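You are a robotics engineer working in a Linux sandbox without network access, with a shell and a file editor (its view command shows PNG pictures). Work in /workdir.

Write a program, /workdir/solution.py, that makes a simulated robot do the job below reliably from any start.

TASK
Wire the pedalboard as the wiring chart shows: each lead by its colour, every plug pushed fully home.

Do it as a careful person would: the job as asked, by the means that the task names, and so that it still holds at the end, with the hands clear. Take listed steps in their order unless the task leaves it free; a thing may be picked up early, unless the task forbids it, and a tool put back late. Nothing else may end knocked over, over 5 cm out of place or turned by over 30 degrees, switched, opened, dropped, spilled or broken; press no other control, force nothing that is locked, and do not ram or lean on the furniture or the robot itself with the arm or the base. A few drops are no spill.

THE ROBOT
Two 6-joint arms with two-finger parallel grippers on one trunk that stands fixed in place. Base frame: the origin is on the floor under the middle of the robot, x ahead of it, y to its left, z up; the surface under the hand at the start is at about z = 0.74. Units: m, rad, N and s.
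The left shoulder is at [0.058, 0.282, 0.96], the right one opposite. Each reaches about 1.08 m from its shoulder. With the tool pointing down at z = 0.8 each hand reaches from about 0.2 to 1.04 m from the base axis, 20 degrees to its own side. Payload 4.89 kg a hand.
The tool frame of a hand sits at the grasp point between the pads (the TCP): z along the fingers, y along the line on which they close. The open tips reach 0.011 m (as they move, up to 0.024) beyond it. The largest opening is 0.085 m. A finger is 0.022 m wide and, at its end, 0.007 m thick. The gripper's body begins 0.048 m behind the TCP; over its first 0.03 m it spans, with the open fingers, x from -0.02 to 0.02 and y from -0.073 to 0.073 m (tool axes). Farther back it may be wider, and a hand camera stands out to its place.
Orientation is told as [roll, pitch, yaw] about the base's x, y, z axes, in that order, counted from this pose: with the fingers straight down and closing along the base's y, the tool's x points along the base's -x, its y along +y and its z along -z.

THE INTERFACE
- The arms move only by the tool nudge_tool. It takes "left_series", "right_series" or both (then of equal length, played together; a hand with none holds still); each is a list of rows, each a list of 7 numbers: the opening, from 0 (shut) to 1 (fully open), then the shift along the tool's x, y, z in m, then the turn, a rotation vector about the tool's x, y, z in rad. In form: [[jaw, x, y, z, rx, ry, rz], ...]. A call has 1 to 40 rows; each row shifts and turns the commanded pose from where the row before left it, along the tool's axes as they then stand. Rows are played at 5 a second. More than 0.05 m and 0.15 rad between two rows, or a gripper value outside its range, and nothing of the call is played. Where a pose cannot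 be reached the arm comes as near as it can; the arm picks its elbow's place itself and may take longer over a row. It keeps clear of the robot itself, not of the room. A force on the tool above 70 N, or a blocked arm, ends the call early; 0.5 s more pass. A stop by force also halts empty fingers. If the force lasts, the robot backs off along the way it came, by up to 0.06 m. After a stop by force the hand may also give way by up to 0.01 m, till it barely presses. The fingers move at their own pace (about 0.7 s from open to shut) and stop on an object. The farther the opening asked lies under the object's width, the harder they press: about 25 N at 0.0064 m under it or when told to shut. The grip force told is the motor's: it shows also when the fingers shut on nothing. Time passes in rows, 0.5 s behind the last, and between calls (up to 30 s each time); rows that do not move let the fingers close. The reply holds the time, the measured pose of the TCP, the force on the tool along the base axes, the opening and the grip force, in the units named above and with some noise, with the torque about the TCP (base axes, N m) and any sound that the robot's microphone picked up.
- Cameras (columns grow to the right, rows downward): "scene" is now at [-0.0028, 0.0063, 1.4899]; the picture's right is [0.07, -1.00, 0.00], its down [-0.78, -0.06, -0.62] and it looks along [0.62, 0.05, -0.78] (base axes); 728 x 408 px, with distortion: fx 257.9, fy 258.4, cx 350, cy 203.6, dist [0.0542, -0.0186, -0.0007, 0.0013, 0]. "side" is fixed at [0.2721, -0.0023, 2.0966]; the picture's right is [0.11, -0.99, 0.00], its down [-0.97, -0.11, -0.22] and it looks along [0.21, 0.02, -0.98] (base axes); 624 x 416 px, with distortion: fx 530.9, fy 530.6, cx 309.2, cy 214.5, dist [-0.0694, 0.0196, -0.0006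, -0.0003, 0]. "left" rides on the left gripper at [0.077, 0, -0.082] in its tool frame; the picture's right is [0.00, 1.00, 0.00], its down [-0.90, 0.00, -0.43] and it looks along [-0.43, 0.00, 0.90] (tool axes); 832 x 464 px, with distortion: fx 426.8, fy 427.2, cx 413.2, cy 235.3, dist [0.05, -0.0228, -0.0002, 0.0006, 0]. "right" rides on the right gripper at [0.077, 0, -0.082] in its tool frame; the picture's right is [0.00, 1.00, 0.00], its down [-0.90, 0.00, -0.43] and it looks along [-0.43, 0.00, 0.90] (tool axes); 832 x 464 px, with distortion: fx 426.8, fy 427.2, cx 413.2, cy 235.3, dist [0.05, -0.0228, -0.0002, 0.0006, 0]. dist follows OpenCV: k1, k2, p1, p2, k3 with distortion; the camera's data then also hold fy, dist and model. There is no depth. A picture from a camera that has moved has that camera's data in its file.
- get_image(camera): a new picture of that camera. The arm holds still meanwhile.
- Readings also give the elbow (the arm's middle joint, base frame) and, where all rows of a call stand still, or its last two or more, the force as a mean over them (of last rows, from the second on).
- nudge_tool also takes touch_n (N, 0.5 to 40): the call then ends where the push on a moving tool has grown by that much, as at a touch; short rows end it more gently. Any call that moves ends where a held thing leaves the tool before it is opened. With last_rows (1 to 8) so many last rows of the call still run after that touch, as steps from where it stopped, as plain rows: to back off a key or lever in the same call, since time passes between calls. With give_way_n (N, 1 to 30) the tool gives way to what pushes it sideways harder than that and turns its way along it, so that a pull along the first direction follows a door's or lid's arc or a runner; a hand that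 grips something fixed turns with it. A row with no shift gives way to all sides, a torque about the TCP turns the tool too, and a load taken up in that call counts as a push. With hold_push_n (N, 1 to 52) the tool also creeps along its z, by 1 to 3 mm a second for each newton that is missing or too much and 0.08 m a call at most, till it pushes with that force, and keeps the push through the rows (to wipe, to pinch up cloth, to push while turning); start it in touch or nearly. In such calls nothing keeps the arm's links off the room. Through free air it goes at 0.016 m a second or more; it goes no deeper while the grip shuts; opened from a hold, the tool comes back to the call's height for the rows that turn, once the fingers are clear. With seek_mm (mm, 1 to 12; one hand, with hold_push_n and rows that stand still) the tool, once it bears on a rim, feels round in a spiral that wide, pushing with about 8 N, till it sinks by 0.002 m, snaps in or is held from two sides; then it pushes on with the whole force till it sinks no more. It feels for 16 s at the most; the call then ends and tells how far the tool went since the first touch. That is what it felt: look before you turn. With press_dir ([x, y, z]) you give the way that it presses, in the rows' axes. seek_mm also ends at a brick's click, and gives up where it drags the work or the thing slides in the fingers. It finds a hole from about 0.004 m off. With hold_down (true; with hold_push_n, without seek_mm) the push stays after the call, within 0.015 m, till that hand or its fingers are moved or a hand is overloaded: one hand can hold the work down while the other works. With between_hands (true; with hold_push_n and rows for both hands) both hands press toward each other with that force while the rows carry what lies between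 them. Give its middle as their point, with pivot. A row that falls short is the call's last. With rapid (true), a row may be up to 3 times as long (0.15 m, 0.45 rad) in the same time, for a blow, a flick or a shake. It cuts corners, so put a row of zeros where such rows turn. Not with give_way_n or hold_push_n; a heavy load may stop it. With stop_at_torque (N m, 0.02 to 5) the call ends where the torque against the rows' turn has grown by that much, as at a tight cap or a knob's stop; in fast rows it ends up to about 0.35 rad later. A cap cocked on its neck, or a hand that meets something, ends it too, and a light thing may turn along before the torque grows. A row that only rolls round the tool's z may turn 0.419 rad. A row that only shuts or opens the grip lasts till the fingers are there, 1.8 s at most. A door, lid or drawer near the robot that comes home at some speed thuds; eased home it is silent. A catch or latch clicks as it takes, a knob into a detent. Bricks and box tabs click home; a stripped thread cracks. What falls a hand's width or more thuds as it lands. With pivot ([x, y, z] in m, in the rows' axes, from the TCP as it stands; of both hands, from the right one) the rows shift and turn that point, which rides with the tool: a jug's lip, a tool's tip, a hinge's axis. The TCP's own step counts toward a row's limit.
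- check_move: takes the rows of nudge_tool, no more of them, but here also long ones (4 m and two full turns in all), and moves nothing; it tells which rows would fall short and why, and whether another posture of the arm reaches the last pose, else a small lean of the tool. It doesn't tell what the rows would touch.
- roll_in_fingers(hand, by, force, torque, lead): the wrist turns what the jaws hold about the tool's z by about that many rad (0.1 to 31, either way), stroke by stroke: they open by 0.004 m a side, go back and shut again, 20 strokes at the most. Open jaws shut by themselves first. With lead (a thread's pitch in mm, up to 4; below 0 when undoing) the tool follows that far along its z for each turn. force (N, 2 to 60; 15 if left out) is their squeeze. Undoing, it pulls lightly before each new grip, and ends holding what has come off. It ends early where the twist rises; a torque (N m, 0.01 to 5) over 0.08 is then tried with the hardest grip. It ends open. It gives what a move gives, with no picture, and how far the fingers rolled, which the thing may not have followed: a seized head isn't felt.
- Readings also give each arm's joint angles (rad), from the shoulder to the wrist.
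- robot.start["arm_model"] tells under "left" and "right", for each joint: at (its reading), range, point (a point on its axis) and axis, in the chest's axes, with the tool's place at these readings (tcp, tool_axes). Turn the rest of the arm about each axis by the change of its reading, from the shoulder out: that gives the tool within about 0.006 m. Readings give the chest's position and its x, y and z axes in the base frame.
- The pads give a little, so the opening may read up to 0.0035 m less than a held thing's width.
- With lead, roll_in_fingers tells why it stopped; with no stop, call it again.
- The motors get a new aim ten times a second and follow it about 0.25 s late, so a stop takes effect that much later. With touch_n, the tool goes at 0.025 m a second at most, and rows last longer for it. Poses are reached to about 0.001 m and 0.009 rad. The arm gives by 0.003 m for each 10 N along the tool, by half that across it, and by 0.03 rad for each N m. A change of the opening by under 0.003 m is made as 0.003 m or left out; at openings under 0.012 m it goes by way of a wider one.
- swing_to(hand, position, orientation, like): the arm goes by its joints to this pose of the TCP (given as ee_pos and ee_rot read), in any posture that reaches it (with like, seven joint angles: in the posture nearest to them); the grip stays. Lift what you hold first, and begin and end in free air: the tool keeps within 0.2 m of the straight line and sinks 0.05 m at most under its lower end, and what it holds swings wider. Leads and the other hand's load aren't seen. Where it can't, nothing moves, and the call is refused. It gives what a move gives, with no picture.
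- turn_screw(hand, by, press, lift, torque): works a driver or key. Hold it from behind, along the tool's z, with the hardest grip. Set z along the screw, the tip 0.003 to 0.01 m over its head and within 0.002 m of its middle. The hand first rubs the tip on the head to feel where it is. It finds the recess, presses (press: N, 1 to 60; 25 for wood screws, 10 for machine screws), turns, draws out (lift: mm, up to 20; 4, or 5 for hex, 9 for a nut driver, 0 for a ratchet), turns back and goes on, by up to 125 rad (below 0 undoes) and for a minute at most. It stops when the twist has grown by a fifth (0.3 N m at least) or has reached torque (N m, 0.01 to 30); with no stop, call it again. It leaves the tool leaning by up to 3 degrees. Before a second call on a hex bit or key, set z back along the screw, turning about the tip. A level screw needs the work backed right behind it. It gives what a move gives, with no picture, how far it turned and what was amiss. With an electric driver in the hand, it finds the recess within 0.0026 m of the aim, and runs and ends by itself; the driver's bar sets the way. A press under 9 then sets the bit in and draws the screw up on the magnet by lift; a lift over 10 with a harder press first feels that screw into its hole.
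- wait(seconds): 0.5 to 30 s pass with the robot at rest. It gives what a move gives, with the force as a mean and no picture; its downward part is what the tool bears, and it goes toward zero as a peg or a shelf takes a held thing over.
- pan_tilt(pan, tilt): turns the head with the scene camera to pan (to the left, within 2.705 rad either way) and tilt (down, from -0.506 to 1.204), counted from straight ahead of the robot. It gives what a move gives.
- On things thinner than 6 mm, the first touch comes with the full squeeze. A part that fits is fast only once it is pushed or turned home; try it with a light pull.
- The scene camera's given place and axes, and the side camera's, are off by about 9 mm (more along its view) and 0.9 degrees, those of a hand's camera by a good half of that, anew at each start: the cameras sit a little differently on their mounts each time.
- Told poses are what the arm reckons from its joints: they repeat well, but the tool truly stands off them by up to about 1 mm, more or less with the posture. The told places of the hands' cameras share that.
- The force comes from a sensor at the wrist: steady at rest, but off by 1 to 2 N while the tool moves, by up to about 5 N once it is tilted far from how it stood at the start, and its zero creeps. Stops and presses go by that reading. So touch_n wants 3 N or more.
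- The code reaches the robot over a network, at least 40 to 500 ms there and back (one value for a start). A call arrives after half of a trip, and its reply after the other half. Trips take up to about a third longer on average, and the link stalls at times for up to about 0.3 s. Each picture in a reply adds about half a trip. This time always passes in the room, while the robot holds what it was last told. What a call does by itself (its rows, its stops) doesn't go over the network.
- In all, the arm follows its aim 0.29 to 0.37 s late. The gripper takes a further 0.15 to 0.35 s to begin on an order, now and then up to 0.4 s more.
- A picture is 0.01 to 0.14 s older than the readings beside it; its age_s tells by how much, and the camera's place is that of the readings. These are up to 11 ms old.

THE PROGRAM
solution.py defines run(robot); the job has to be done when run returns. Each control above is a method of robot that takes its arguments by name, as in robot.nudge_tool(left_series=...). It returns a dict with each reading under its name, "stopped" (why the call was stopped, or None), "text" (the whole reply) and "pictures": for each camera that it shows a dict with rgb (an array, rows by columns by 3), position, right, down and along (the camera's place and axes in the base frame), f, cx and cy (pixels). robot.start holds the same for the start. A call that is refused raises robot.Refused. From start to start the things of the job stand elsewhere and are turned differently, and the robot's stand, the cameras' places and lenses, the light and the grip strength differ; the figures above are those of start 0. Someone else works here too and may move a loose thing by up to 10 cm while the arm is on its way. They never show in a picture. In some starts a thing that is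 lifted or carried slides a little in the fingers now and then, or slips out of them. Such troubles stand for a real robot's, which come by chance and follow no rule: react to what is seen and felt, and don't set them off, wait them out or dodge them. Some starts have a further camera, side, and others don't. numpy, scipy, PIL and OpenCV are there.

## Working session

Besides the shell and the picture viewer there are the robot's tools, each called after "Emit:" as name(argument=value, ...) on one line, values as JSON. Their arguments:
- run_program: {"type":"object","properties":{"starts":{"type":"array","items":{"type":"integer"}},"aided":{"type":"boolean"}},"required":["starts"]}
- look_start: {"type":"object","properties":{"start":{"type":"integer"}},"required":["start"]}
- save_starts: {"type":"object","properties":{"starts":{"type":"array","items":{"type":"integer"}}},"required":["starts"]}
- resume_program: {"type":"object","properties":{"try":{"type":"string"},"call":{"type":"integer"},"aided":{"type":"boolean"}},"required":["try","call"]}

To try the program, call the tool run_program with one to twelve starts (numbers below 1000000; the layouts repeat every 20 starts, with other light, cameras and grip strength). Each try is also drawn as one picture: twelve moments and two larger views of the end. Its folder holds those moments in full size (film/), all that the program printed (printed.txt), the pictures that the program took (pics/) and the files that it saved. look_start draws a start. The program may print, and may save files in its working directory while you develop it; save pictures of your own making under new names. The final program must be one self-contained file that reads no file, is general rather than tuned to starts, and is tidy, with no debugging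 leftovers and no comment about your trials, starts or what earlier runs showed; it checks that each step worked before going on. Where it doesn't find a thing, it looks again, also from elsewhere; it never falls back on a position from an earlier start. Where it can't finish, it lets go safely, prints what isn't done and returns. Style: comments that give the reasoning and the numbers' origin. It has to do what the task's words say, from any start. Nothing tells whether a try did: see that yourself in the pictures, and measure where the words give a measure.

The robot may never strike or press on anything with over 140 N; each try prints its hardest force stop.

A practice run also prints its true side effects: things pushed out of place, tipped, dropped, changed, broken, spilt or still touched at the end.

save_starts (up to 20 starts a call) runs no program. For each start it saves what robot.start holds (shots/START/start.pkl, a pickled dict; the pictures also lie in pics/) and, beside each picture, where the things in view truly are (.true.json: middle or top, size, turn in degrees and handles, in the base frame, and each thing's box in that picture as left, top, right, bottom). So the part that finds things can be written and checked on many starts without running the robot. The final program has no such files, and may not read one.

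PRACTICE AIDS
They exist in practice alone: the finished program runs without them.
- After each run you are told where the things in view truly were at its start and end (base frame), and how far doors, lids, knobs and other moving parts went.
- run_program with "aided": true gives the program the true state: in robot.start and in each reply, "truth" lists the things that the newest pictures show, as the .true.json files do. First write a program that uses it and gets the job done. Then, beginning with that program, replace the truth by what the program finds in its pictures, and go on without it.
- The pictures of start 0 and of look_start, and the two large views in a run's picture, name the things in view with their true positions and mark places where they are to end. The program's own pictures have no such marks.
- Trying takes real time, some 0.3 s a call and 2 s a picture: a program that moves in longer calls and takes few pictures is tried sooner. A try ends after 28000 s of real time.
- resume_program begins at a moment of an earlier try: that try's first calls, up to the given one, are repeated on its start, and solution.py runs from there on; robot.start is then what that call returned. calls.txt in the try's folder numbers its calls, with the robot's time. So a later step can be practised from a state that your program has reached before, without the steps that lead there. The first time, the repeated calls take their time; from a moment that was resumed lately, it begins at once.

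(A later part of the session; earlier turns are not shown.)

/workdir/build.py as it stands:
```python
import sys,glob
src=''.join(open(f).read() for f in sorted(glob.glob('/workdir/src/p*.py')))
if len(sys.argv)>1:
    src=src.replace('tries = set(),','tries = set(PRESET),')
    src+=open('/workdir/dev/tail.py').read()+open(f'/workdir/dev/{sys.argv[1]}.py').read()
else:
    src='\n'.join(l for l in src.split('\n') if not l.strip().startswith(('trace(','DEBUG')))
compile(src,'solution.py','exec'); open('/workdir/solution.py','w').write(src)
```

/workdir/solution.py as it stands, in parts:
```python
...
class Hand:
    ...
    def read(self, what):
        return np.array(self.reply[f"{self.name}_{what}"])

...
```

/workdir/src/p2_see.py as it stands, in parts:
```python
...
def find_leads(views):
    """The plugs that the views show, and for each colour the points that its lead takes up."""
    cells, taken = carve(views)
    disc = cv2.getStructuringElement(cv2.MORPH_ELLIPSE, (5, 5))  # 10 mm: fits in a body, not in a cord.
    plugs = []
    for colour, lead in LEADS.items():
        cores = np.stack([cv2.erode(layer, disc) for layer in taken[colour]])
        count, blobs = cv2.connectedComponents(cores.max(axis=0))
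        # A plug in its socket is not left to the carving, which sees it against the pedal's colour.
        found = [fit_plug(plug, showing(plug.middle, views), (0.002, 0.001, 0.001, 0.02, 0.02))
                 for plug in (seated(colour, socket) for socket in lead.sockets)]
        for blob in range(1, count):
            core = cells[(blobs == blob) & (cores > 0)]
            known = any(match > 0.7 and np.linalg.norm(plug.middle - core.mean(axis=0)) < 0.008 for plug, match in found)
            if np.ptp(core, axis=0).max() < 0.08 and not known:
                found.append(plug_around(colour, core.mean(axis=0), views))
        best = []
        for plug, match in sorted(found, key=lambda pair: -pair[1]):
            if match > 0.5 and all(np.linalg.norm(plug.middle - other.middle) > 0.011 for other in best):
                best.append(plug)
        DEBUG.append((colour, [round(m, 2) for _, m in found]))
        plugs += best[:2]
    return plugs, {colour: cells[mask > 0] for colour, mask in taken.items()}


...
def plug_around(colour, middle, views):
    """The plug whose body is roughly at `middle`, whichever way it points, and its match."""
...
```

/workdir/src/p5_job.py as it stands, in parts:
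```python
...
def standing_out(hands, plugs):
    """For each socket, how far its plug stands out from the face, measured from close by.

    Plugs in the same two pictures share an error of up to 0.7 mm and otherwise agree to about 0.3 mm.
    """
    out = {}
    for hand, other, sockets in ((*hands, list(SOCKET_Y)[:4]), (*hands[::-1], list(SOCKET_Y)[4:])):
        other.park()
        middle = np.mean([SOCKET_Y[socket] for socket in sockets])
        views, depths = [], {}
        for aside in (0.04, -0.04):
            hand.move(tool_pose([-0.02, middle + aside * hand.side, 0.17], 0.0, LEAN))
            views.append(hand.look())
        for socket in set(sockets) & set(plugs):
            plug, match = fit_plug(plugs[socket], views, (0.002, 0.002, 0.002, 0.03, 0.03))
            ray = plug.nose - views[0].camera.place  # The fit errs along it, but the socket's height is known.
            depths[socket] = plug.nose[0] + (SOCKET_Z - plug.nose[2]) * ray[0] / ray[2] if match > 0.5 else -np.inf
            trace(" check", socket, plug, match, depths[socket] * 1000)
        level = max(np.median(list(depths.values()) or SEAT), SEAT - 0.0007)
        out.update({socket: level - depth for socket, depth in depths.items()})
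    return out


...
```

```bash
cd /workdir; python3 - <<'E'
p='src/p2_see.py'; s=open(p).read()
old='''            known = any(match > 0.7 and np.linalg.norm(plug.middle - core.mean(axis=0)) < 0.008 for plug, match in found)
            if np.ptp(core, axis=0).max() < 0.08 and not known:
                found.append(plug_around(colour, core.mean(axis=0), views))
'''
new='''            middle = core.mean(axis=0)
            known = any(match > 0.7 and np.linalg.norm(plug.middle - middle) < 0.008 for plug, match in found)
            if np.ptp(core, axis=0).max() < 0.08 and not known:  # Two jacks end to end are shorter than that.
                found.append(plug_around(colour, middle, views))
'''
assert old in s; s=s.replace(old,new)
old='''        best = []
        for plug, match in sorted('''
new='''        best = []  # A plug matches at 0.7 to 0.9, a bend of its cord at about 0.3.
        for plug, match in sorted('''
assert old in s; s=s.replace(old,new)
open(p,'w').write(s)
p='src/p5_job.py'; s=open(p).read()
old="        for socket in set(sockets) & set(plugs):\n"
new="        for socket in [socket for socket in sockets if socket in plugs]:\n"
assert old in s; s=s.replace(old,new)
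open(p,'w').write(s)
E
python3 build.py; awk 'length>120{print FILENAME": "FNR": "length}' solution.py; sed -n '/one plug/,$p' solution.py | sed -n '1,60p;205,330p'; cp solution.py final_022.py
```

```text
# ---------------------------------------------------------------- one plug

def inspect(hand, plug):
    """Measure a plug from two places above it."""
    tool = grip_pose(plug)
    above = tool.shifted(-0.095 * tool.axes[:, 2])
    aside = above.shifted(0.07 * hand.side * tool.axes[:, 1] + 0.02 * UP)
    hand.gap = 0.0
    views = []
    for pose in (aside, above):
        hand.go(pose)
        views.append(hand.look())
    found, match = fit_plug(plug, views, (0.003, 0.003, 0.003, 0.06, 0.06))
    if match < 0.5:
        raise Setback("the plug is no longer where it was seen")
    return found


def reach_down(hand, tool, thickness, points, toward=AHEAD):
    """Bring the open fingers round a thing, with no cord between them.

    They come down shut beside any hanging cord, slide over the thing, part, and only then go down on it.
    """
    down = tool.axes[:, 2]
    over = tool.shifted(-(thickness + 0.003) * down)
    entry = way_down(over, points, toward)
    hand.go(entry.shifted(-0.07 * down))
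    hand.go(entry, over, touch_n=5)
    hand.grip(thickness + PLAY)
    if not hand.move(tool.shifted(0.001 * down), step=0.002, touch_n=4):
        if hand.pose.place[2] > tool.place[2] + 0.003:  # Up to there it is the bench, or a cord flat on it.
            raise Setback("something is under the fingers")
        hand.shift(0.0007 * UP)


def pick(hand, plug, tool, points, toward):
    """Grip the plug's body. Returns the plug's pose in the tool's frame."""
    reach_down(hand, tool, 2 * plug.kind.radius, points, toward)
    width = hand.grip(0.0)
    if abs(width - 2 * plug.kind.radius + 0.0001) > 0.0006:  # A body reads true to 0.4 mm; a cord adds more.
        raise Setback("the fingers did not close on the body alone")
    # Closing has centred the plug between the pads and turned it parallel to them.
    nose, axis = hand.pose.inner(plug.nose) * [1, 0, 1], unit(plug.axis @ hand.pose.axes * [1, 0, 1])
    return Pose(nose, np.stack([axis, LEFT, np.cross(axis, LEFT)], axis=1))


def pull_clear(hand, plug, plugs, cords):
    """Draw a plug that cannot be gripped to a roomier place by its cord."""
    hold, pull, points = plan_pull(plug, plugs, cords)
    hand.gap = 0.0
    hand.go(hold.shifted(0.11 * UP))
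    reach_down(hand, hold, 2 * CORD_RADIUS, points)
    width = hand.grip(0.0)
    if not CORD_RADIUS / 2 < width < 2 * BOOT_RADIUS:
        raise Setback("the fingers did not close on the cord")
    lifted = hand.pose.shifted(PULL_Z * UP)
    hand.move(lifted, lifted.shifted(pull), hold.shifted(pull + 0.004 * UP), touch_n=SNAG)
    let_go(hand, 2 * CORD_RADIUS)




# ---------------------------------------------------------------- the whole job

def get_ready(robot, hands):
    """Find the board and calibrate both hands on it. Returns whether that worked.

    A miss is followed by a new look with the head turned, and by hand camera pictures from other places.
    """
    ready = []
    for pan, aside in ((None, 0.05), (0.0, 0.02), (0.35, 0.08), (-0.35, 0.0)):
        if pan is not None:
            robot.pan_tilt(pan=pan, tilt=0.8)
        board, match = find_board(View(robot.get_image(camera="scene")["pictures"]["scene"]))
        if match < 0.7:  # The board itself correlates at over 0.8.
            continue
        for hand in [hand for hand in hands if hand not in ready]:
            if hand.calibrate(ready[0].board if ready else board, aside):
                ready.append(hand)
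            hand.park()
        if len(ready) == len(hands):
            return True
    print("The board's sockets were not found.")
    return False


def survey(hands):
    """All plugs and cords, from three places a hand; while a plug is missing, from further places.

    The first six views show the whole bench twice and the sockets four times below the shut fingers.
    """
    views = []
    for places in (((0.10, 0.13, 0.31, -0.05), (0.20, 0.27, 0.36, -0.05), (0.28, 0.13, 0.32, 0.15)),
                   ((0.14, 0.40, 0.32, 0.1), (0.30, 0.30, 0.30, -0.1))):
        for back, aside, height, lean in places:
            for hand in hands:
                hand.gap = 0.0
                hand.move(hand.rise(), tool_pose([-back, MIDDLE + aside * hand.side, height], 0.0, lean))
                views.append(hand.look())
        plugs, cords = find_leads(views)
        if len(plugs) == len(SOCKET_Y):
            break
    return assign(plugs), cords


def standing_out(hands, plugs):
    """For each socket, how far its plug stands out from the face, measured from close by.

    Plugs in the same two pictures share an error of up to 0.7 mm and otherwise agree to about 0.3 mm.
    """
    out = {}
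    for hand, other, sockets in ((*hands, list(SOCKET_Y)[:4]), (*hands[::-1], list(SOCKET_Y)[4:])):
        other.park()
        middle = np.mean([SOCKET_Y[socket] for socket in sockets])
        views, depths = [], {}
        for aside in (0.04, -0.04):
            hand.move(tool_pose([-0.02, middle + aside * hand.side, 0.17], 0.0, LEAN))
            views.append(hand.look())
        for socket in [socket for socket in sockets if socket in plugs]:
            plug, match = fit_plug(plugs[socket], views, (0.002, 0.002, 0.002, 0.03, 0.03))
            ray = plug.nose - views[0].camera.place  # The fit errs along it, but the socket's height is known.
            depths[socket] = plug.nose[0] + (SOCKET_Z - plug.nose[2]) * ray[0] / ray[2] if match > 0.5 else -np.inf
        level = max(np.median(list(depths.values()) or SEAT), SEAT - 0.0007)
        out.update({socket: level - depth for socket, depth in depths.items()})
    return out


def work(hands):
    """Wire the board round by round. Returns the sockets whose plugs are home."""
    done, tries = set(), dict.fromkeys(SOCKET_Y, 0)
    allowed = dict.fromkeys(SOCKET_Y, 0.0006)
    hand, other = hands
    while True:
        plugs, cords = survey((hand, other))
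        # A survey tells a plug's place to about 2 mm, so the last word is left to a closer look.
        done = {s for s in done if s in plugs and in_socket(plugs[s], s) and plugs[s].nose[0] > SEAT - 0.004}
        if all(s in done or tries[s] == TRIES for s in plugs):
            for socket, out in standing_out(hands, plugs).items():
                if out > allowed[socket]:
                    done.discard(socket)
                    allowed[socket] = 0.001  # Glare can feign 0.8 mm, which no second press would mend.
        # With its mate unseen, it is a guess which socket a plug should take; such a plug waits.
        costs = {s: cost + 3 * tries[s] + 50 * (not set(LEADS[plugs[s].colour].sockets) <= set(plugs))
                 for s, cost in rank(plugs, cords, done).items() if tries[s] < TRIES}
        if not costs:
            return done
        socket = min(costs, key=costs.get)
        plug = plugs[socket]
        grips = [grip_pose(plug), grip_pose(seated(plug.colour, socket))]
        hand, other = sorted(hands, key=lambda one: max(map(one.stretch, grips)))
        other.park()
        tries[socket] += 1
        try:
            if serve(hand, socket, plug, list(plugs.values()), cords, vary=tries[socket] % 3 == 0):
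                done.add(socket)
        except Setback as setback:
            print(f"{socket}: {setback}")
            let_go(hand, 2 * plug.kind.radius)


def run(robot):
    hands = [Hand(robot, name) for name in ("left", "right")]
    for hand in hands:
        hand.park()
    done = work(hands) if get_ready(robot, hands) else set()
    for hand in hands:
        hand.park()
    undone = [socket for socket in SOCKET_Y if socket not in done]
    print("Not done: " + ", ".join(undone) if undone else "All eight plugs are home.")
```

```bash
cd /workdir; python3 -c "
s=open('solution.py').read(); print('\n\n\n\n' in s, ' \n' in s, repr(s[-60:]))"
```

```text
False False ' ".join(undone) if undone else "All eight plugs are home.")\n'
```

Emit:
run_program(starts=[100,101,102,103,104,105,106,107,108,109,110,111], aided=false)

```text
start 100: the program ran to its end; ended at 683 s after 429 calls; force stops 0; side effects: none; picture: runs/022_start100/film.png
truly, at the start (base frame, m): yellow lead middle [0.537, 0.137, 0.743]; yellow plug middle [0.645, 0.197, 0.746], turned -90.0 degrees; yellow plug middle [0.642, 0.077, 0.746], turned -91.0 degrees; red lead middle [0.49, 0.078, 0.744]; red plug middle [0.609, 0.139, 0.747], turned -84.0 degrees; red plug middle [0.606, 0.021, 0.747], turned -91.0 degrees; white lead middle [0.448, 0.072, 0.745]; white plug middle [0.567, 0.099, 0.746], turned -106.0 degrees; white plug middle [0.533, -0.02, 0.746], turned -111.0 degrees; blue lead middle [0.503, -0.178, 0.743]; blue plug middle [0.61, -0.102, 0.747], turned -82.0 degrees; blue plug middle [0.626, -0.221, 0.747], turned -82.0 degrees; wiring chart middle [0.907, 0.005, 0.885], turned -90.0 degrees
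truly, at the end (base frame, m): yellow lead middle [0.578, 0.114, 0.762]; yellow plug middle [0.67, 0.18, 0.781], turned -90.0 degrees; yellow plug middle [0.67, 0.107, 0.781], turned -90.0 degrees; red lead middle [0.575, 0.104, 0.762]; red plug middle [0.676, 0.22, 0.781], turned -90.0 degrees; red plug middle [0.676, -0.011, 0.781], turned -90.0 degrees; white lead middle [0.565, 0.003, 0.761]; white plug middle [0.67, 0.059, 0.781], turned -90.0 degrees; white plug middle [0.67, -0.05, 0.781], turned -90.0 degrees; blue lead middle [0.561, -0.13, 0.76]; blue plug middle [0.676, -0.089, 0.781], turned -90.0 degrees; blue plug middle [0.676, -0.173, 0.781], turned -90.0 degrees; flannel middle [0.618, -0.702, 0.764], its own corners [[0.657, -0.702, 0.741], [0.612, -0.792, 0.741], [0.588, -0.735, 0.741], [0.606, -0.557, 0.741]], 23% lying open
All eight plugs are home.

start 101: the program ran to its end; ended at 844 s after 436 calls; force stops 0; side effects: none; picture: runs/022_start101/film.png
truly, at the start (base frame, m): yellow lead middle [0.567, 0.175, 0.742]; yellow plug middle [0.628, 0.281, 0.746], turned -59.0 degrees; yellow plug middle [0.689, 0.178, 0.746], turned -59.0 degrees; red lead middle [0.655, 0.078, 0.743]; red plug middle [0.776, 0.128, 0.747], turned -95.0 degrees; red plug middle [0.766, 0.009, 0.747], turned -95.0 degrees; white lead middle [0.617, -0.082, 0.743]; white plug middle [0.73, -0.034, 0.746], turned -96.0 degrees; white plug middle [0.717, -0.153, 0.746], turned -96.0 degrees; blue lead middle [0.625, -0.15, 0.744]; blue plug middle [0.743, -0.099, 0.747], turned -94.0 degrees; blue plug middle [0.739, -0.22, 0.747], turned -95.0 degrees
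truly, at the end (base frame, m): yellow lead middle [0.715, 0.142, 0.761]; yellow plug middle [0.82, 0.18, 0.781], turned -90.0 degrees; yellow plug middle [0.82, 0.107, 0.781], turned -90.0 degrees; red lead middle [0.726, 0.106, 0.76]; red plug middle [0.826, 0.22, 0.781], turned -90.0 degrees; red plug middle [0.826, -0.011, 0.781], turned -90.0 degrees; white lead middle [0.717, -0.007, 0.762]; white plug middle [0.82, 0.059, 0.781], turned -89.0 degrees; white plug middle [0.82, -0.05, 0.781], turned -90.0 degrees; blue lead middle [0.712, -0.118, 0.762]; blue plug middle [0.826, -0.089, 0.781], turned -90.0 degrees; blue plug middle [0.826, -0.173, 0.781], turned -90.0 degrees
All eight plugs are home.

start 102: the program ran to its end; ended at 700 s after 432 calls; force stops 0; side effects: none; picture: runs/022_start102/film.png
truly, at the start (base frame, m): yellow lead middle [0.576, 0.215, 0.742]; yellow plug middle [0.696, 0.239, 0.746], turned -108.0 degrees; yellow plug middle [0.659, 0.126, 0.746], turned -108.0 degrees; red lead middle [0.652, 0.022, 0.744]; red plug middle [0.77, 0.082, 0.747], turned -89.0 degrees; red plug middle [0.768, -0.038, 0.747], turned -91.0 degrees; white lead middle [0.685, -0.073, 0.743]; white plug middle [0.787, -0.006, 0.746], turned -86.0 degrees; white plug middle [0.796, -0.125, 0.746], turned -86.0 degrees; blue lead middle [0.629, -0.207, 0.743]; blue plug middle [0.7, -0.097, 0.747], turned -59.0 degrees; blue plug middle [0.76, -0.2, 0.747], turned -60.0 degrees
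truly, at the end (base frame, m): yellow lead middle [0.715, 0.146, 0.761]; yellow plug middle [0.82, 0.18, 0.781], turned -90.0 degrees; yellow plug middle [0.82, 0.107, 0.781], turned -90.0 degrees; red lead middle [0.724, 0.105, 0.766]; red plug middle [0.826, 0.22, 0.781], turned -90.0 degrees; red plug middle [0.826, -0.011, 0.781], turned -90.0 degrees; white lead middle [0.715, 0.003, 0.76]; white plug middle [0.82, 0.059, 0.781], turned -90.0 degrees; white plug middle [0.82, -0.05, 0.781], turned -90.0 degrees; blue lead middle [0.711, -0.131, 0.76]; blue plug middle [0.826, -0.089, 0.781], turned -90.0 degrees; blue plug middle [0.826, -0.173, 0.781], turned -90.0 degrees
All eight plugs are home.

start 103: the program ran to its end; ended at 737 s after 427 calls; force stops 0; side effects: none; picture: runs/022_start103/film.png
truly, at the start (base frame, m): yellow lead middle [0.472, -0.028, 0.742]; yellow plug middle [0.535, 0.082, 0.746], turned -58.0 degrees; yellow plug middle [0.59, -0.023, 0.746], turned -57.0 degrees; red lead middle [0.499, -0.016, 0.744]; red plug middle [0.617, 0.037, 0.747], turned -92.0 degrees; red plug middle [0.613, -0.081, 0.747], turned -94.0 degrees; white lead middle [0.509, -0.152, 0.743]; white plug middle [0.627, -0.12, 0.746], turned -104.0 degrees; white plug middle [0.598, -0.236, 0.746], turned -104.0 degrees; blue lead middle [0.554, -0.365, 0.743]; blue plug middle [0.671, -0.306, 0.747], turned -91.0 degrees; blue plug middle [0.67, -0.426, 0.747], turned -91.0 degrees
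truly, at the end (base frame, m): yellow lead middle [0.615, 0.044, 0.761]; yellow plug middle [0.72, 0.08, 0.781], turned -90.0 degrees; yellow plug middle [0.72, 0.007, 0.781], turned -90.0 degrees; red lead middle [0.628, -0.006, 0.767]; red plug middle [0.726, 0.12, 0.781], turned -90.0 degrees; red plug middle [0.726, -0.111, 0.781], turned -90.0 degrees; white lead middle [0.615, -0.096, 0.76]; white plug middle [0.72, -0.041, 0.781], turned -90.0 degrees; white plug middle [0.72, -0.15, 0.781], turned -90.0 degrees; blue lead middle [0.611, -0.231, 0.76]; blue plug middle [0.726, -0.189, 0.781], turned -90.0 degrees; blue plug middle [0.726, -0.273, 0.781], turned -90.0 degrees
All eight plugs are home.

start 104: the program ran to its end; ended at 692 s after 429 calls; force stops 0; side effects: none; picture: runs/022_start104/film.png
truly, at the start (base frame, m): yellow lead middle [0.652, -0.006, 0.744]; yellow plug middle [0.719, 0.09, 0.746], turned -69.0 degrees; yellow plug middle [0.78, -0.016, 0.746], turned -65.0 degrees; red lead middle [0.641, -0.013, 0.743]; red plug middle [0.759, 0.049, 0.747], turned -87.0 degrees; red plug middle [0.757, -0.071, 0.747], turned -88.0 degrees; white lead middle [0.611, -0.142, 0.743]; white plug middle [0.729, -0.108, 0.746], turned -103.0 degrees; white plug middle [0.701, -0.225, 0.746], turned -103.0 degrees; blue lead middle [0.668, -0.35, 0.743]; blue plug middle [0.779, -0.28, 0.747], turned -85.0 degrees; blue plug middle [0.79, -0.4, 0.747], turned -85.0 degrees
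truly, at the end (base frame, m): yellow lead middle [0.715, 0.041, 0.76]; yellow plug middle [0.82, 0.08, 0.781], turned -90.0 degrees; yellow plug middle [0.82, 0.007, 0.781], turned -90.0 degrees; red lead middle [0.725, 0.006, 0.763]; red plug middle [0.826, 0.12, 0.781], turned -90.0 degrees; red plug middle [0.826, -0.111, 0.781], turned -90.0 degrees; white lead middle [0.715, -0.095, 0.76]; white plug middle [0.82, -0.041, 0.781], turned -91.0 degrees; white plug middle [0.82, -0.15, 0.781], turned -90.0 degrees; blue lead middle [0.711, -0.23, 0.76]; blue plug middle [0.826, -0.189, 0.781], turned -90.0 degrees; blue plug middle [0.826, -0.273, 0.781], turned -90.0 degrees
All eight plugs are home.

start 105: the program ran to its end; ended at 775 s after 433 calls; force stops 0; side effects: none; picture: runs/022_start105/film.png
truly, at the start (base frame, m): yellow lead middle [0.452, 0.432, 0.743]; yellow plug middle [0.573, 0.412, 0.746], turned -129.0 degrees; yellow plug middle [0.498, 0.318, 0.746], turned -129.0 degrees; red lead middle [0.452, 0.185, 0.743]; red plug middle [0.572, 0.238, 0.747], turned -93.0 degrees; red plug middle [0.566, 0.118, 0.747], turned -94.0 degrees; white lead middle [0.462, 0.16, 0.744]; white plug middle [0.583, 0.18, 0.746], turned -110.0 degrees; white plug middle [0.542, 0.068, 0.746], turned -110.0 degrees; blue lead middle [0.42, -0.094, 0.742]; blue plug middle [0.531, -0.025, 0.747], turned -85.0 degrees; blue plug middle [0.541, -0.143, 0.747], turned -85.0 degrees
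truly, at the end (base frame, m): yellow lead middle [0.565, 0.24, 0.761]; yellow plug middle [0.67, 0.28, 0.781], turned -90.0 degrees; yellow plug middle [0.67, 0.207, 0.781], turned -90.0 degrees; red lead middle [0.577, 0.205, 0.759]; red plug middle [0.676, 0.32, 0.781], turned -90.0 degrees; red plug middle [0.676, 0.089, 0.781], turned -90.0 degrees; white lead middle [0.565, 0.106, 0.761]; white plug middle [0.67, 0.159, 0.781], turned -90.0 degrees; white plug middle [0.67, 0.05, 0.781], turned -90.0 degrees; blue lead middle [0.561, -0.03, 0.761]; blue plug middle [0.676, 0.011, 0.781], turned -90.0 degrees; blue plug middle [0.676, -0.073, 0.781], turned -90.0 degrees; flannel middle [0.618, -0.602, 0.764], its own corners [[0.657, -0.602, 0.741], [0.612, -0.692, 0.741], [0.588, -0.635, 0.741], [0.606, -0.457, 0.741]], 23% lying open
All eight plugs are home.

start 106: the program ran to its end; ended at 859 s after 466 calls; force stops 0; side effects: none; picture: runs/022_start106/film.png
truly, at the start (base frame, m): yellow lead middle [0.618, 0.361, 0.743]; yellow plug middle [0.726, 0.419, 0.746], turned -91.0 degrees; yellow plug middle [0.724, 0.299, 0.746], turned -91.0 degrees; red lead middle [0.541, -0.027, 0.744]; red plug middle [0.625, 0.072, 0.747], turned -67.0 degrees; red plug middle [0.672, -0.036, 0.747], turned -69.0 degrees; white lead middle [0.618, -0.021, 0.743]; white plug middle [0.731, 0.026, 0.746], turned -96.0 degrees; white plug middle [0.717, -0.091, 0.746], turned -95.0 degrees; blue lead middle [0.638, -0.285, 0.743]; blue plug middle [0.722, -0.184, 0.747], turned -67.0 degrees; blue plug middle [0.768, -0.295, 0.747], turned -67.0 degrees
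truly, at the end (base frame, m): yellow lead middle [0.665, 0.194, 0.76]; yellow plug middle [0.77, 0.23, 0.781], turned -90.0 degrees; yellow plug middle [0.77, 0.157, 0.781], turned -90.0 degrees; red lead middle [0.674, 0.154, 0.766]; red plug middle [0.776, 0.27, 0.781], turned -90.0 degrees; red plug middle [0.776, 0.039, 0.781], turned -90.0 degrees; white lead middle [0.665, 0.056, 0.761]; white plug middle [0.77, 0.109, 0.781], turned -90.0 degrees; white plug middle [0.77, 0.0, 0.781], turned -90.0 degrees; blue lead middle [0.661, -0.081, 0.761]; blue plug middle [0.776, -0.039, 0.781], turned -90.0 degrees; blue plug middle [0.776, -0.123, 0.781], turned -90.0 degrees; flannel middle [0.718, -0.652, 0.764], its own corners [[0.757, -0.652, 0.741], [0.712, -0.742, 0.741], [0.688, -0.685, 0.741], [0.706, -0.507, 0.741]], 23% lying open
All eight plugs are home.

start 107: the program ran to its end; ended at 729 s after 436 calls; force stops 0; side effects: none; picture: runs/022_start107/film.png
truly, at the start (base frame, m): yellow lead middle [0.717, 0.341, 0.743]; yellow plug middle [0.837, 0.366, 0.746], turned -108.0 degrees; yellow plug middle [0.8, 0.251, 0.746], turned -108.0 degrees; red lead middle [0.69, -0.063, 0.744]; red plug middle [0.779, 0.034, 0.747], turned -67.0 degrees; red plug middle [0.819, -0.077, 0.747], turned -71.0 degrees; white lead middle [0.712, 0.046, 0.743]; white plug middle [0.817, 0.112, 0.746], turned -86.0 degrees; white plug middle [0.819, -0.008, 0.746], turned -86.0 degrees; blue lead middle [0.657, -0.255, 0.743]; blue plug middle [0.781, -0.213, 0.747], turned -99.0 degrees; blue plug middle [0.763, -0.332, 0.747], turned -99.0 degrees
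truly, at the end (base frame, m): yellow lead middle [0.765, 0.141, 0.761]; yellow plug middle [0.87, 0.18, 0.781], turned -90.0 degrees; yellow plug middle [0.87, 0.107, 0.781], turned -90.0 degrees; red lead middle [0.775, 0.105, 0.763]; red plug middle [0.876, 0.22, 0.781], turned -90.0 degrees; red plug middle [0.876, -0.011, 0.781], turned -90.0 degrees; white lead middle [0.765, 0.003, 0.76]; white plug middle [0.87, 0.059, 0.781], turned -90.0 degrees; white plug middle [0.87, -0.05, 0.781], turned -90.0 degrees; blue lead middle [0.761, -0.13, 0.761]; blue plug middle [0.876, -0.089, 0.781], turned -90.0 degrees; blue plug middle [0.876, -0.173, 0.781], turned -90.0 degrees
All eight plugs are home.

start 108: the program ran to its end; ended at 954 s after 464 calls; force stops 0; side effects: none; picture: runs/022_start108/film.png
truly, at the start (base frame, m): yellow lead middle [0.639, 0.133, 0.743]; yellow plug middle [0.694, 0.242, 0.746], turned -56.0 degrees; yellow plug middle [0.761, 0.143, 0.746], turned -56.0 degrees; red lead middle [0.643, -0.151, 0.743]; red plug middle [0.743, -0.067, 0.747], turned -77.0 degrees; red plug middle [0.769, -0.185, 0.747], turned -78.0 degrees; white lead middle [0.68, -0.205, 0.744]; white plug middle [0.776, -0.129, 0.746], turned -81.0 degrees; white plug middle [0.795, -0.248, 0.746], turned -82.0 degrees; blue lead middle [0.553, -0.266, 0.74]; blue plug middle [0.652, -0.18, 0.747], turned -77.0 degrees; blue plug middle [0.68, -0.296, 0.747], turned -76.0 degrees
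truly, at the end (base frame, m): yellow lead middle [0.715, 0.052, 0.758]; yellow plug middle [0.82, 0.08, 0.781], turned -90.0 degrees; yellow plug middle [0.82, 0.008, 0.78], turned -92.0 degrees; red lead middle [0.725, 0.003, 0.763]; red plug middle [0.826, 0.12, 0.781], turned -90.0 degrees; red plug middle [0.826, -0.111, 0.781], turned -90.0 degrees; white lead middle [0.716, -0.096, 0.761]; white plug middle [0.82, -0.041, 0.781], turned -90.0 degrees; white plug middle [0.82, -0.15, 0.781], turned -90.0 degrees; blue lead middle [0.711, -0.233, 0.76]; blue plug middle [0.826, -0.189, 0.781], turned -90.0 degrees; blue plug middle [0.826, -0.273, 0.781], turned -90.0 degrees
All eight plugs are home.

start 109: the program ran to its end; ended at 796 s after 420 calls; force stops 0; side effects: none; picture: runs/022_start109/film.png
truly, at the start (base frame, m): yellow lead middle [0.388, 0.077, 0.737]; yellow plug middle [0.461, 0.179, 0.746], turned -65.0 degrees; yellow plug middle [0.509, 0.058, 0.746], turned -67.0 degrees; red lead middle [0.491, 0.074, 0.743]; red plug middle [0.611, 0.125, 0.747], turned -94.0 degrees; red plug middle [0.603, 0.006, 0.747], turned -94.0 degrees; white lead middle [0.523, -0.112, 0.743]; white plug middle [0.642, -0.083, 0.746], turned -105.0 degrees; white plug middle [0.61, -0.199, 0.746], turned -105.0 degrees; blue lead middle [0.468, -0.324, 0.743]; blue plug middle [0.587, -0.268, 0.747], turned -92.0 degrees; blue plug middle [0.583, -0.388, 0.747], turned -92.0 degrees; wiring chart middle [0.905, -0.047, 0.885], turned -92.0 degrees
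truly, at the end (base frame, m): yellow lead middle [0.565, 0.089, 0.76]; yellow plug middle [0.67, 0.13, 0.781], turned -90.0 degrees; yellow plug middle [0.67, 0.057, 0.781], turned -90.0 degrees; red lead middle [0.574, 0.055, 0.765]; red plug middle [0.676, 0.17, 0.781], turned -90.0 degrees; red plug middle [0.676, -0.061, 0.781], turned -90.0 degrees; white lead middle [0.565, -0.041, 0.761]; white plug middle [0.67, 0.009, 0.781], turned -91.0 degrees; white plug middle [0.67, -0.1, 0.781], turned -90.0 degrees; blue lead middle [0.561, -0.18, 0.76]; blue plug middle [0.676, -0.139, 0.781], turned -90.0 degrees; blue plug middle [0.676, -0.223, 0.781], turned -90.0 degrees; flannel middle [0.618, -0.752, 0.764], its own corners [[0.657, -0.752, 0.741], [0.612, -0.842, 0.741], [0.588, -0.785, 0.741], [0.606, -0.607, 0.741]], 23% lying open
All eight plugs are home.

start 110: the program ran to its end; ended at 687 s after 431 calls; force stops 0; side effects: none; picture: runs/022_start110/film.png
truly, at the start (base frame, m): yellow lead middle [0.546, 0.272, 0.74]; yellow plug middle [0.65, 0.337, 0.746], turned -87.0 degrees; yellow plug middle [0.655, 0.218, 0.746], turned -87.0 degrees; red lead middle [0.656, 0.116, 0.743]; red plug middle [0.775, 0.171, 0.747], turned -93.0 degrees; red plug middle [0.77, 0.051, 0.747], turned -93.0 degrees; white lead middle [0.612, 0.043, 0.744]; white plug middle [0.704, 0.122, 0.746], turned -77.0 degrees; white plug middle [0.728, 0.006, 0.746], turned -79.0 degrees; blue lead middle [0.624, -0.193, 0.743]; blue plug middle [0.751, -0.158, 0.747], turned -102.0 degrees; blue plug middle [0.726, -0.276, 0.747], turned -102.0 degrees
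truly, at the end (base frame, m): yellow lead middle [0.715, 0.191, 0.761]; yellow plug middle [0.82, 0.23, 0.781], turned -90.0 degrees; yellow plug middle [0.82, 0.157, 0.781], turned -90.0 degrees; red lead middle [0.726, 0.155, 0.759]; red plug middle [0.826, 0.27, 0.781], turned -90.0 degrees; red plug middle [0.826, 0.039, 0.781], turned -90.0 degrees; white lead middle [0.715, 0.056, 0.761]; white plug middle [0.82, 0.109, 0.781], turned -90.0 degrees; white plug middle [0.82, 0.0, 0.781], turned -90.0 degrees; blue lead middle [0.711, -0.08, 0.761]; blue plug middle [0.826, -0.039, 0.781], turned -90.0 degrees; blue plug middle [0.826, -0.123, 0.781], turned -90.0 degrees; flannel middle [0.768, -0.652, 0.764], its own corners [[0.807, -0.652, 0.741], [0.762, -0.742, 0.741], [0.738, -0.685, 0.741], [0.756, -0.507, 0.741]], 23% lying open
All eight plugs are home.

start 111: the program ran to its end; ended at 817 s after 434 calls; force stops 0; side effects: none; picture: runs/022_start111/film.png
truly, at the start (base frame, m): yellow lead middle [0.728, 0.432, 0.743]; yellow plug middle [0.85, 0.426, 0.746], turned -122.0 degrees; yellow plug middle [0.786, 0.324, 0.746], turned -122.0 degrees; red lead middle [0.707, 0.185, 0.744]; red plug middle [0.815, 0.258, 0.747], turned -83.0 degrees; red plug middle [0.831, 0.139, 0.747], turned -84.0 degrees; white lead middle [0.716, 0.145, 0.743]; white plug middle [0.835, 0.181, 0.746], turned -103.0 degrees; white plug middle [0.804, 0.063, 0.746], turned -103.0 degrees; blue lead middle [0.708, -0.192, 0.743]; blue plug middle [0.818, -0.122, 0.747], turned -85.0 degrees; blue plug middle [0.829, -0.241, 0.747], turned -85.0 degrees
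truly, at the end (base frame, m): yellow lead middle [0.765, 0.241, 0.762]; yellow plug middle [0.87, 0.28, 0.781], turned -90.0 degrees; yellow plug middle [0.87, 0.207, 0.781], turned -90.0 degrees; red lead middle [0.775, 0.205, 0.764]; red plug middle [0.876, 0.32, 0.781], turned -90.0 degrees; red plug middle [0.876, 0.089, 0.781], turned -90.0 degrees; white lead middle [0.765, 0.103, 0.76]; white plug middle [0.87, 0.159, 0.781], turned -90.0 degrees; white plug middle [0.87, 0.05, 0.781], turned -90.0 degrees; blue lead middle [0.761, -0.031, 0.761]; blue plug middle [0.876, 0.011, 0.781], turned -90.0 degrees; blue plug middle [0.876, -0.073, 0.781], turned -90.0 degrees
All eight plugs are home.
```

```bash
cd /workdir; ls runs/022_start108 runs/022_start108/film; ls runs/022_start108/pics | tail -8; python3 - <<'E'
import glob,cv2,numpy as np
fs=sorted(glob.glob('/workdir/runs/022_start108/pics/*.png'))
ims=[cv2.imread(f)[::-1,::-1] for f in [f for f in fs if 'left' in f][-2:]+[f for f in fs if 'right' in f][-2:]]
cv2.imwrite('/workdir/v/a.png',np.vstack([np.hstack(ims[:2]),np.hstack(ims[2:])]))
E
```

```text
runs/022_start108:
calls.txt
film
film.png
pics
printed.txt
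solution.py

runs/022_start108/film:
00_0s.png
01_31s.png
02_71s.png
03_96s.png
04_149s.png
05_221s.png
06_318s.png
07_445s.png
08_615s.png
09_720s.png
10_842s.png
11_954s.png
505_left.json
505_left.png
508_left.json
508_left.png
513_right.json
513_right.png
516_right.json
516_right.png
```

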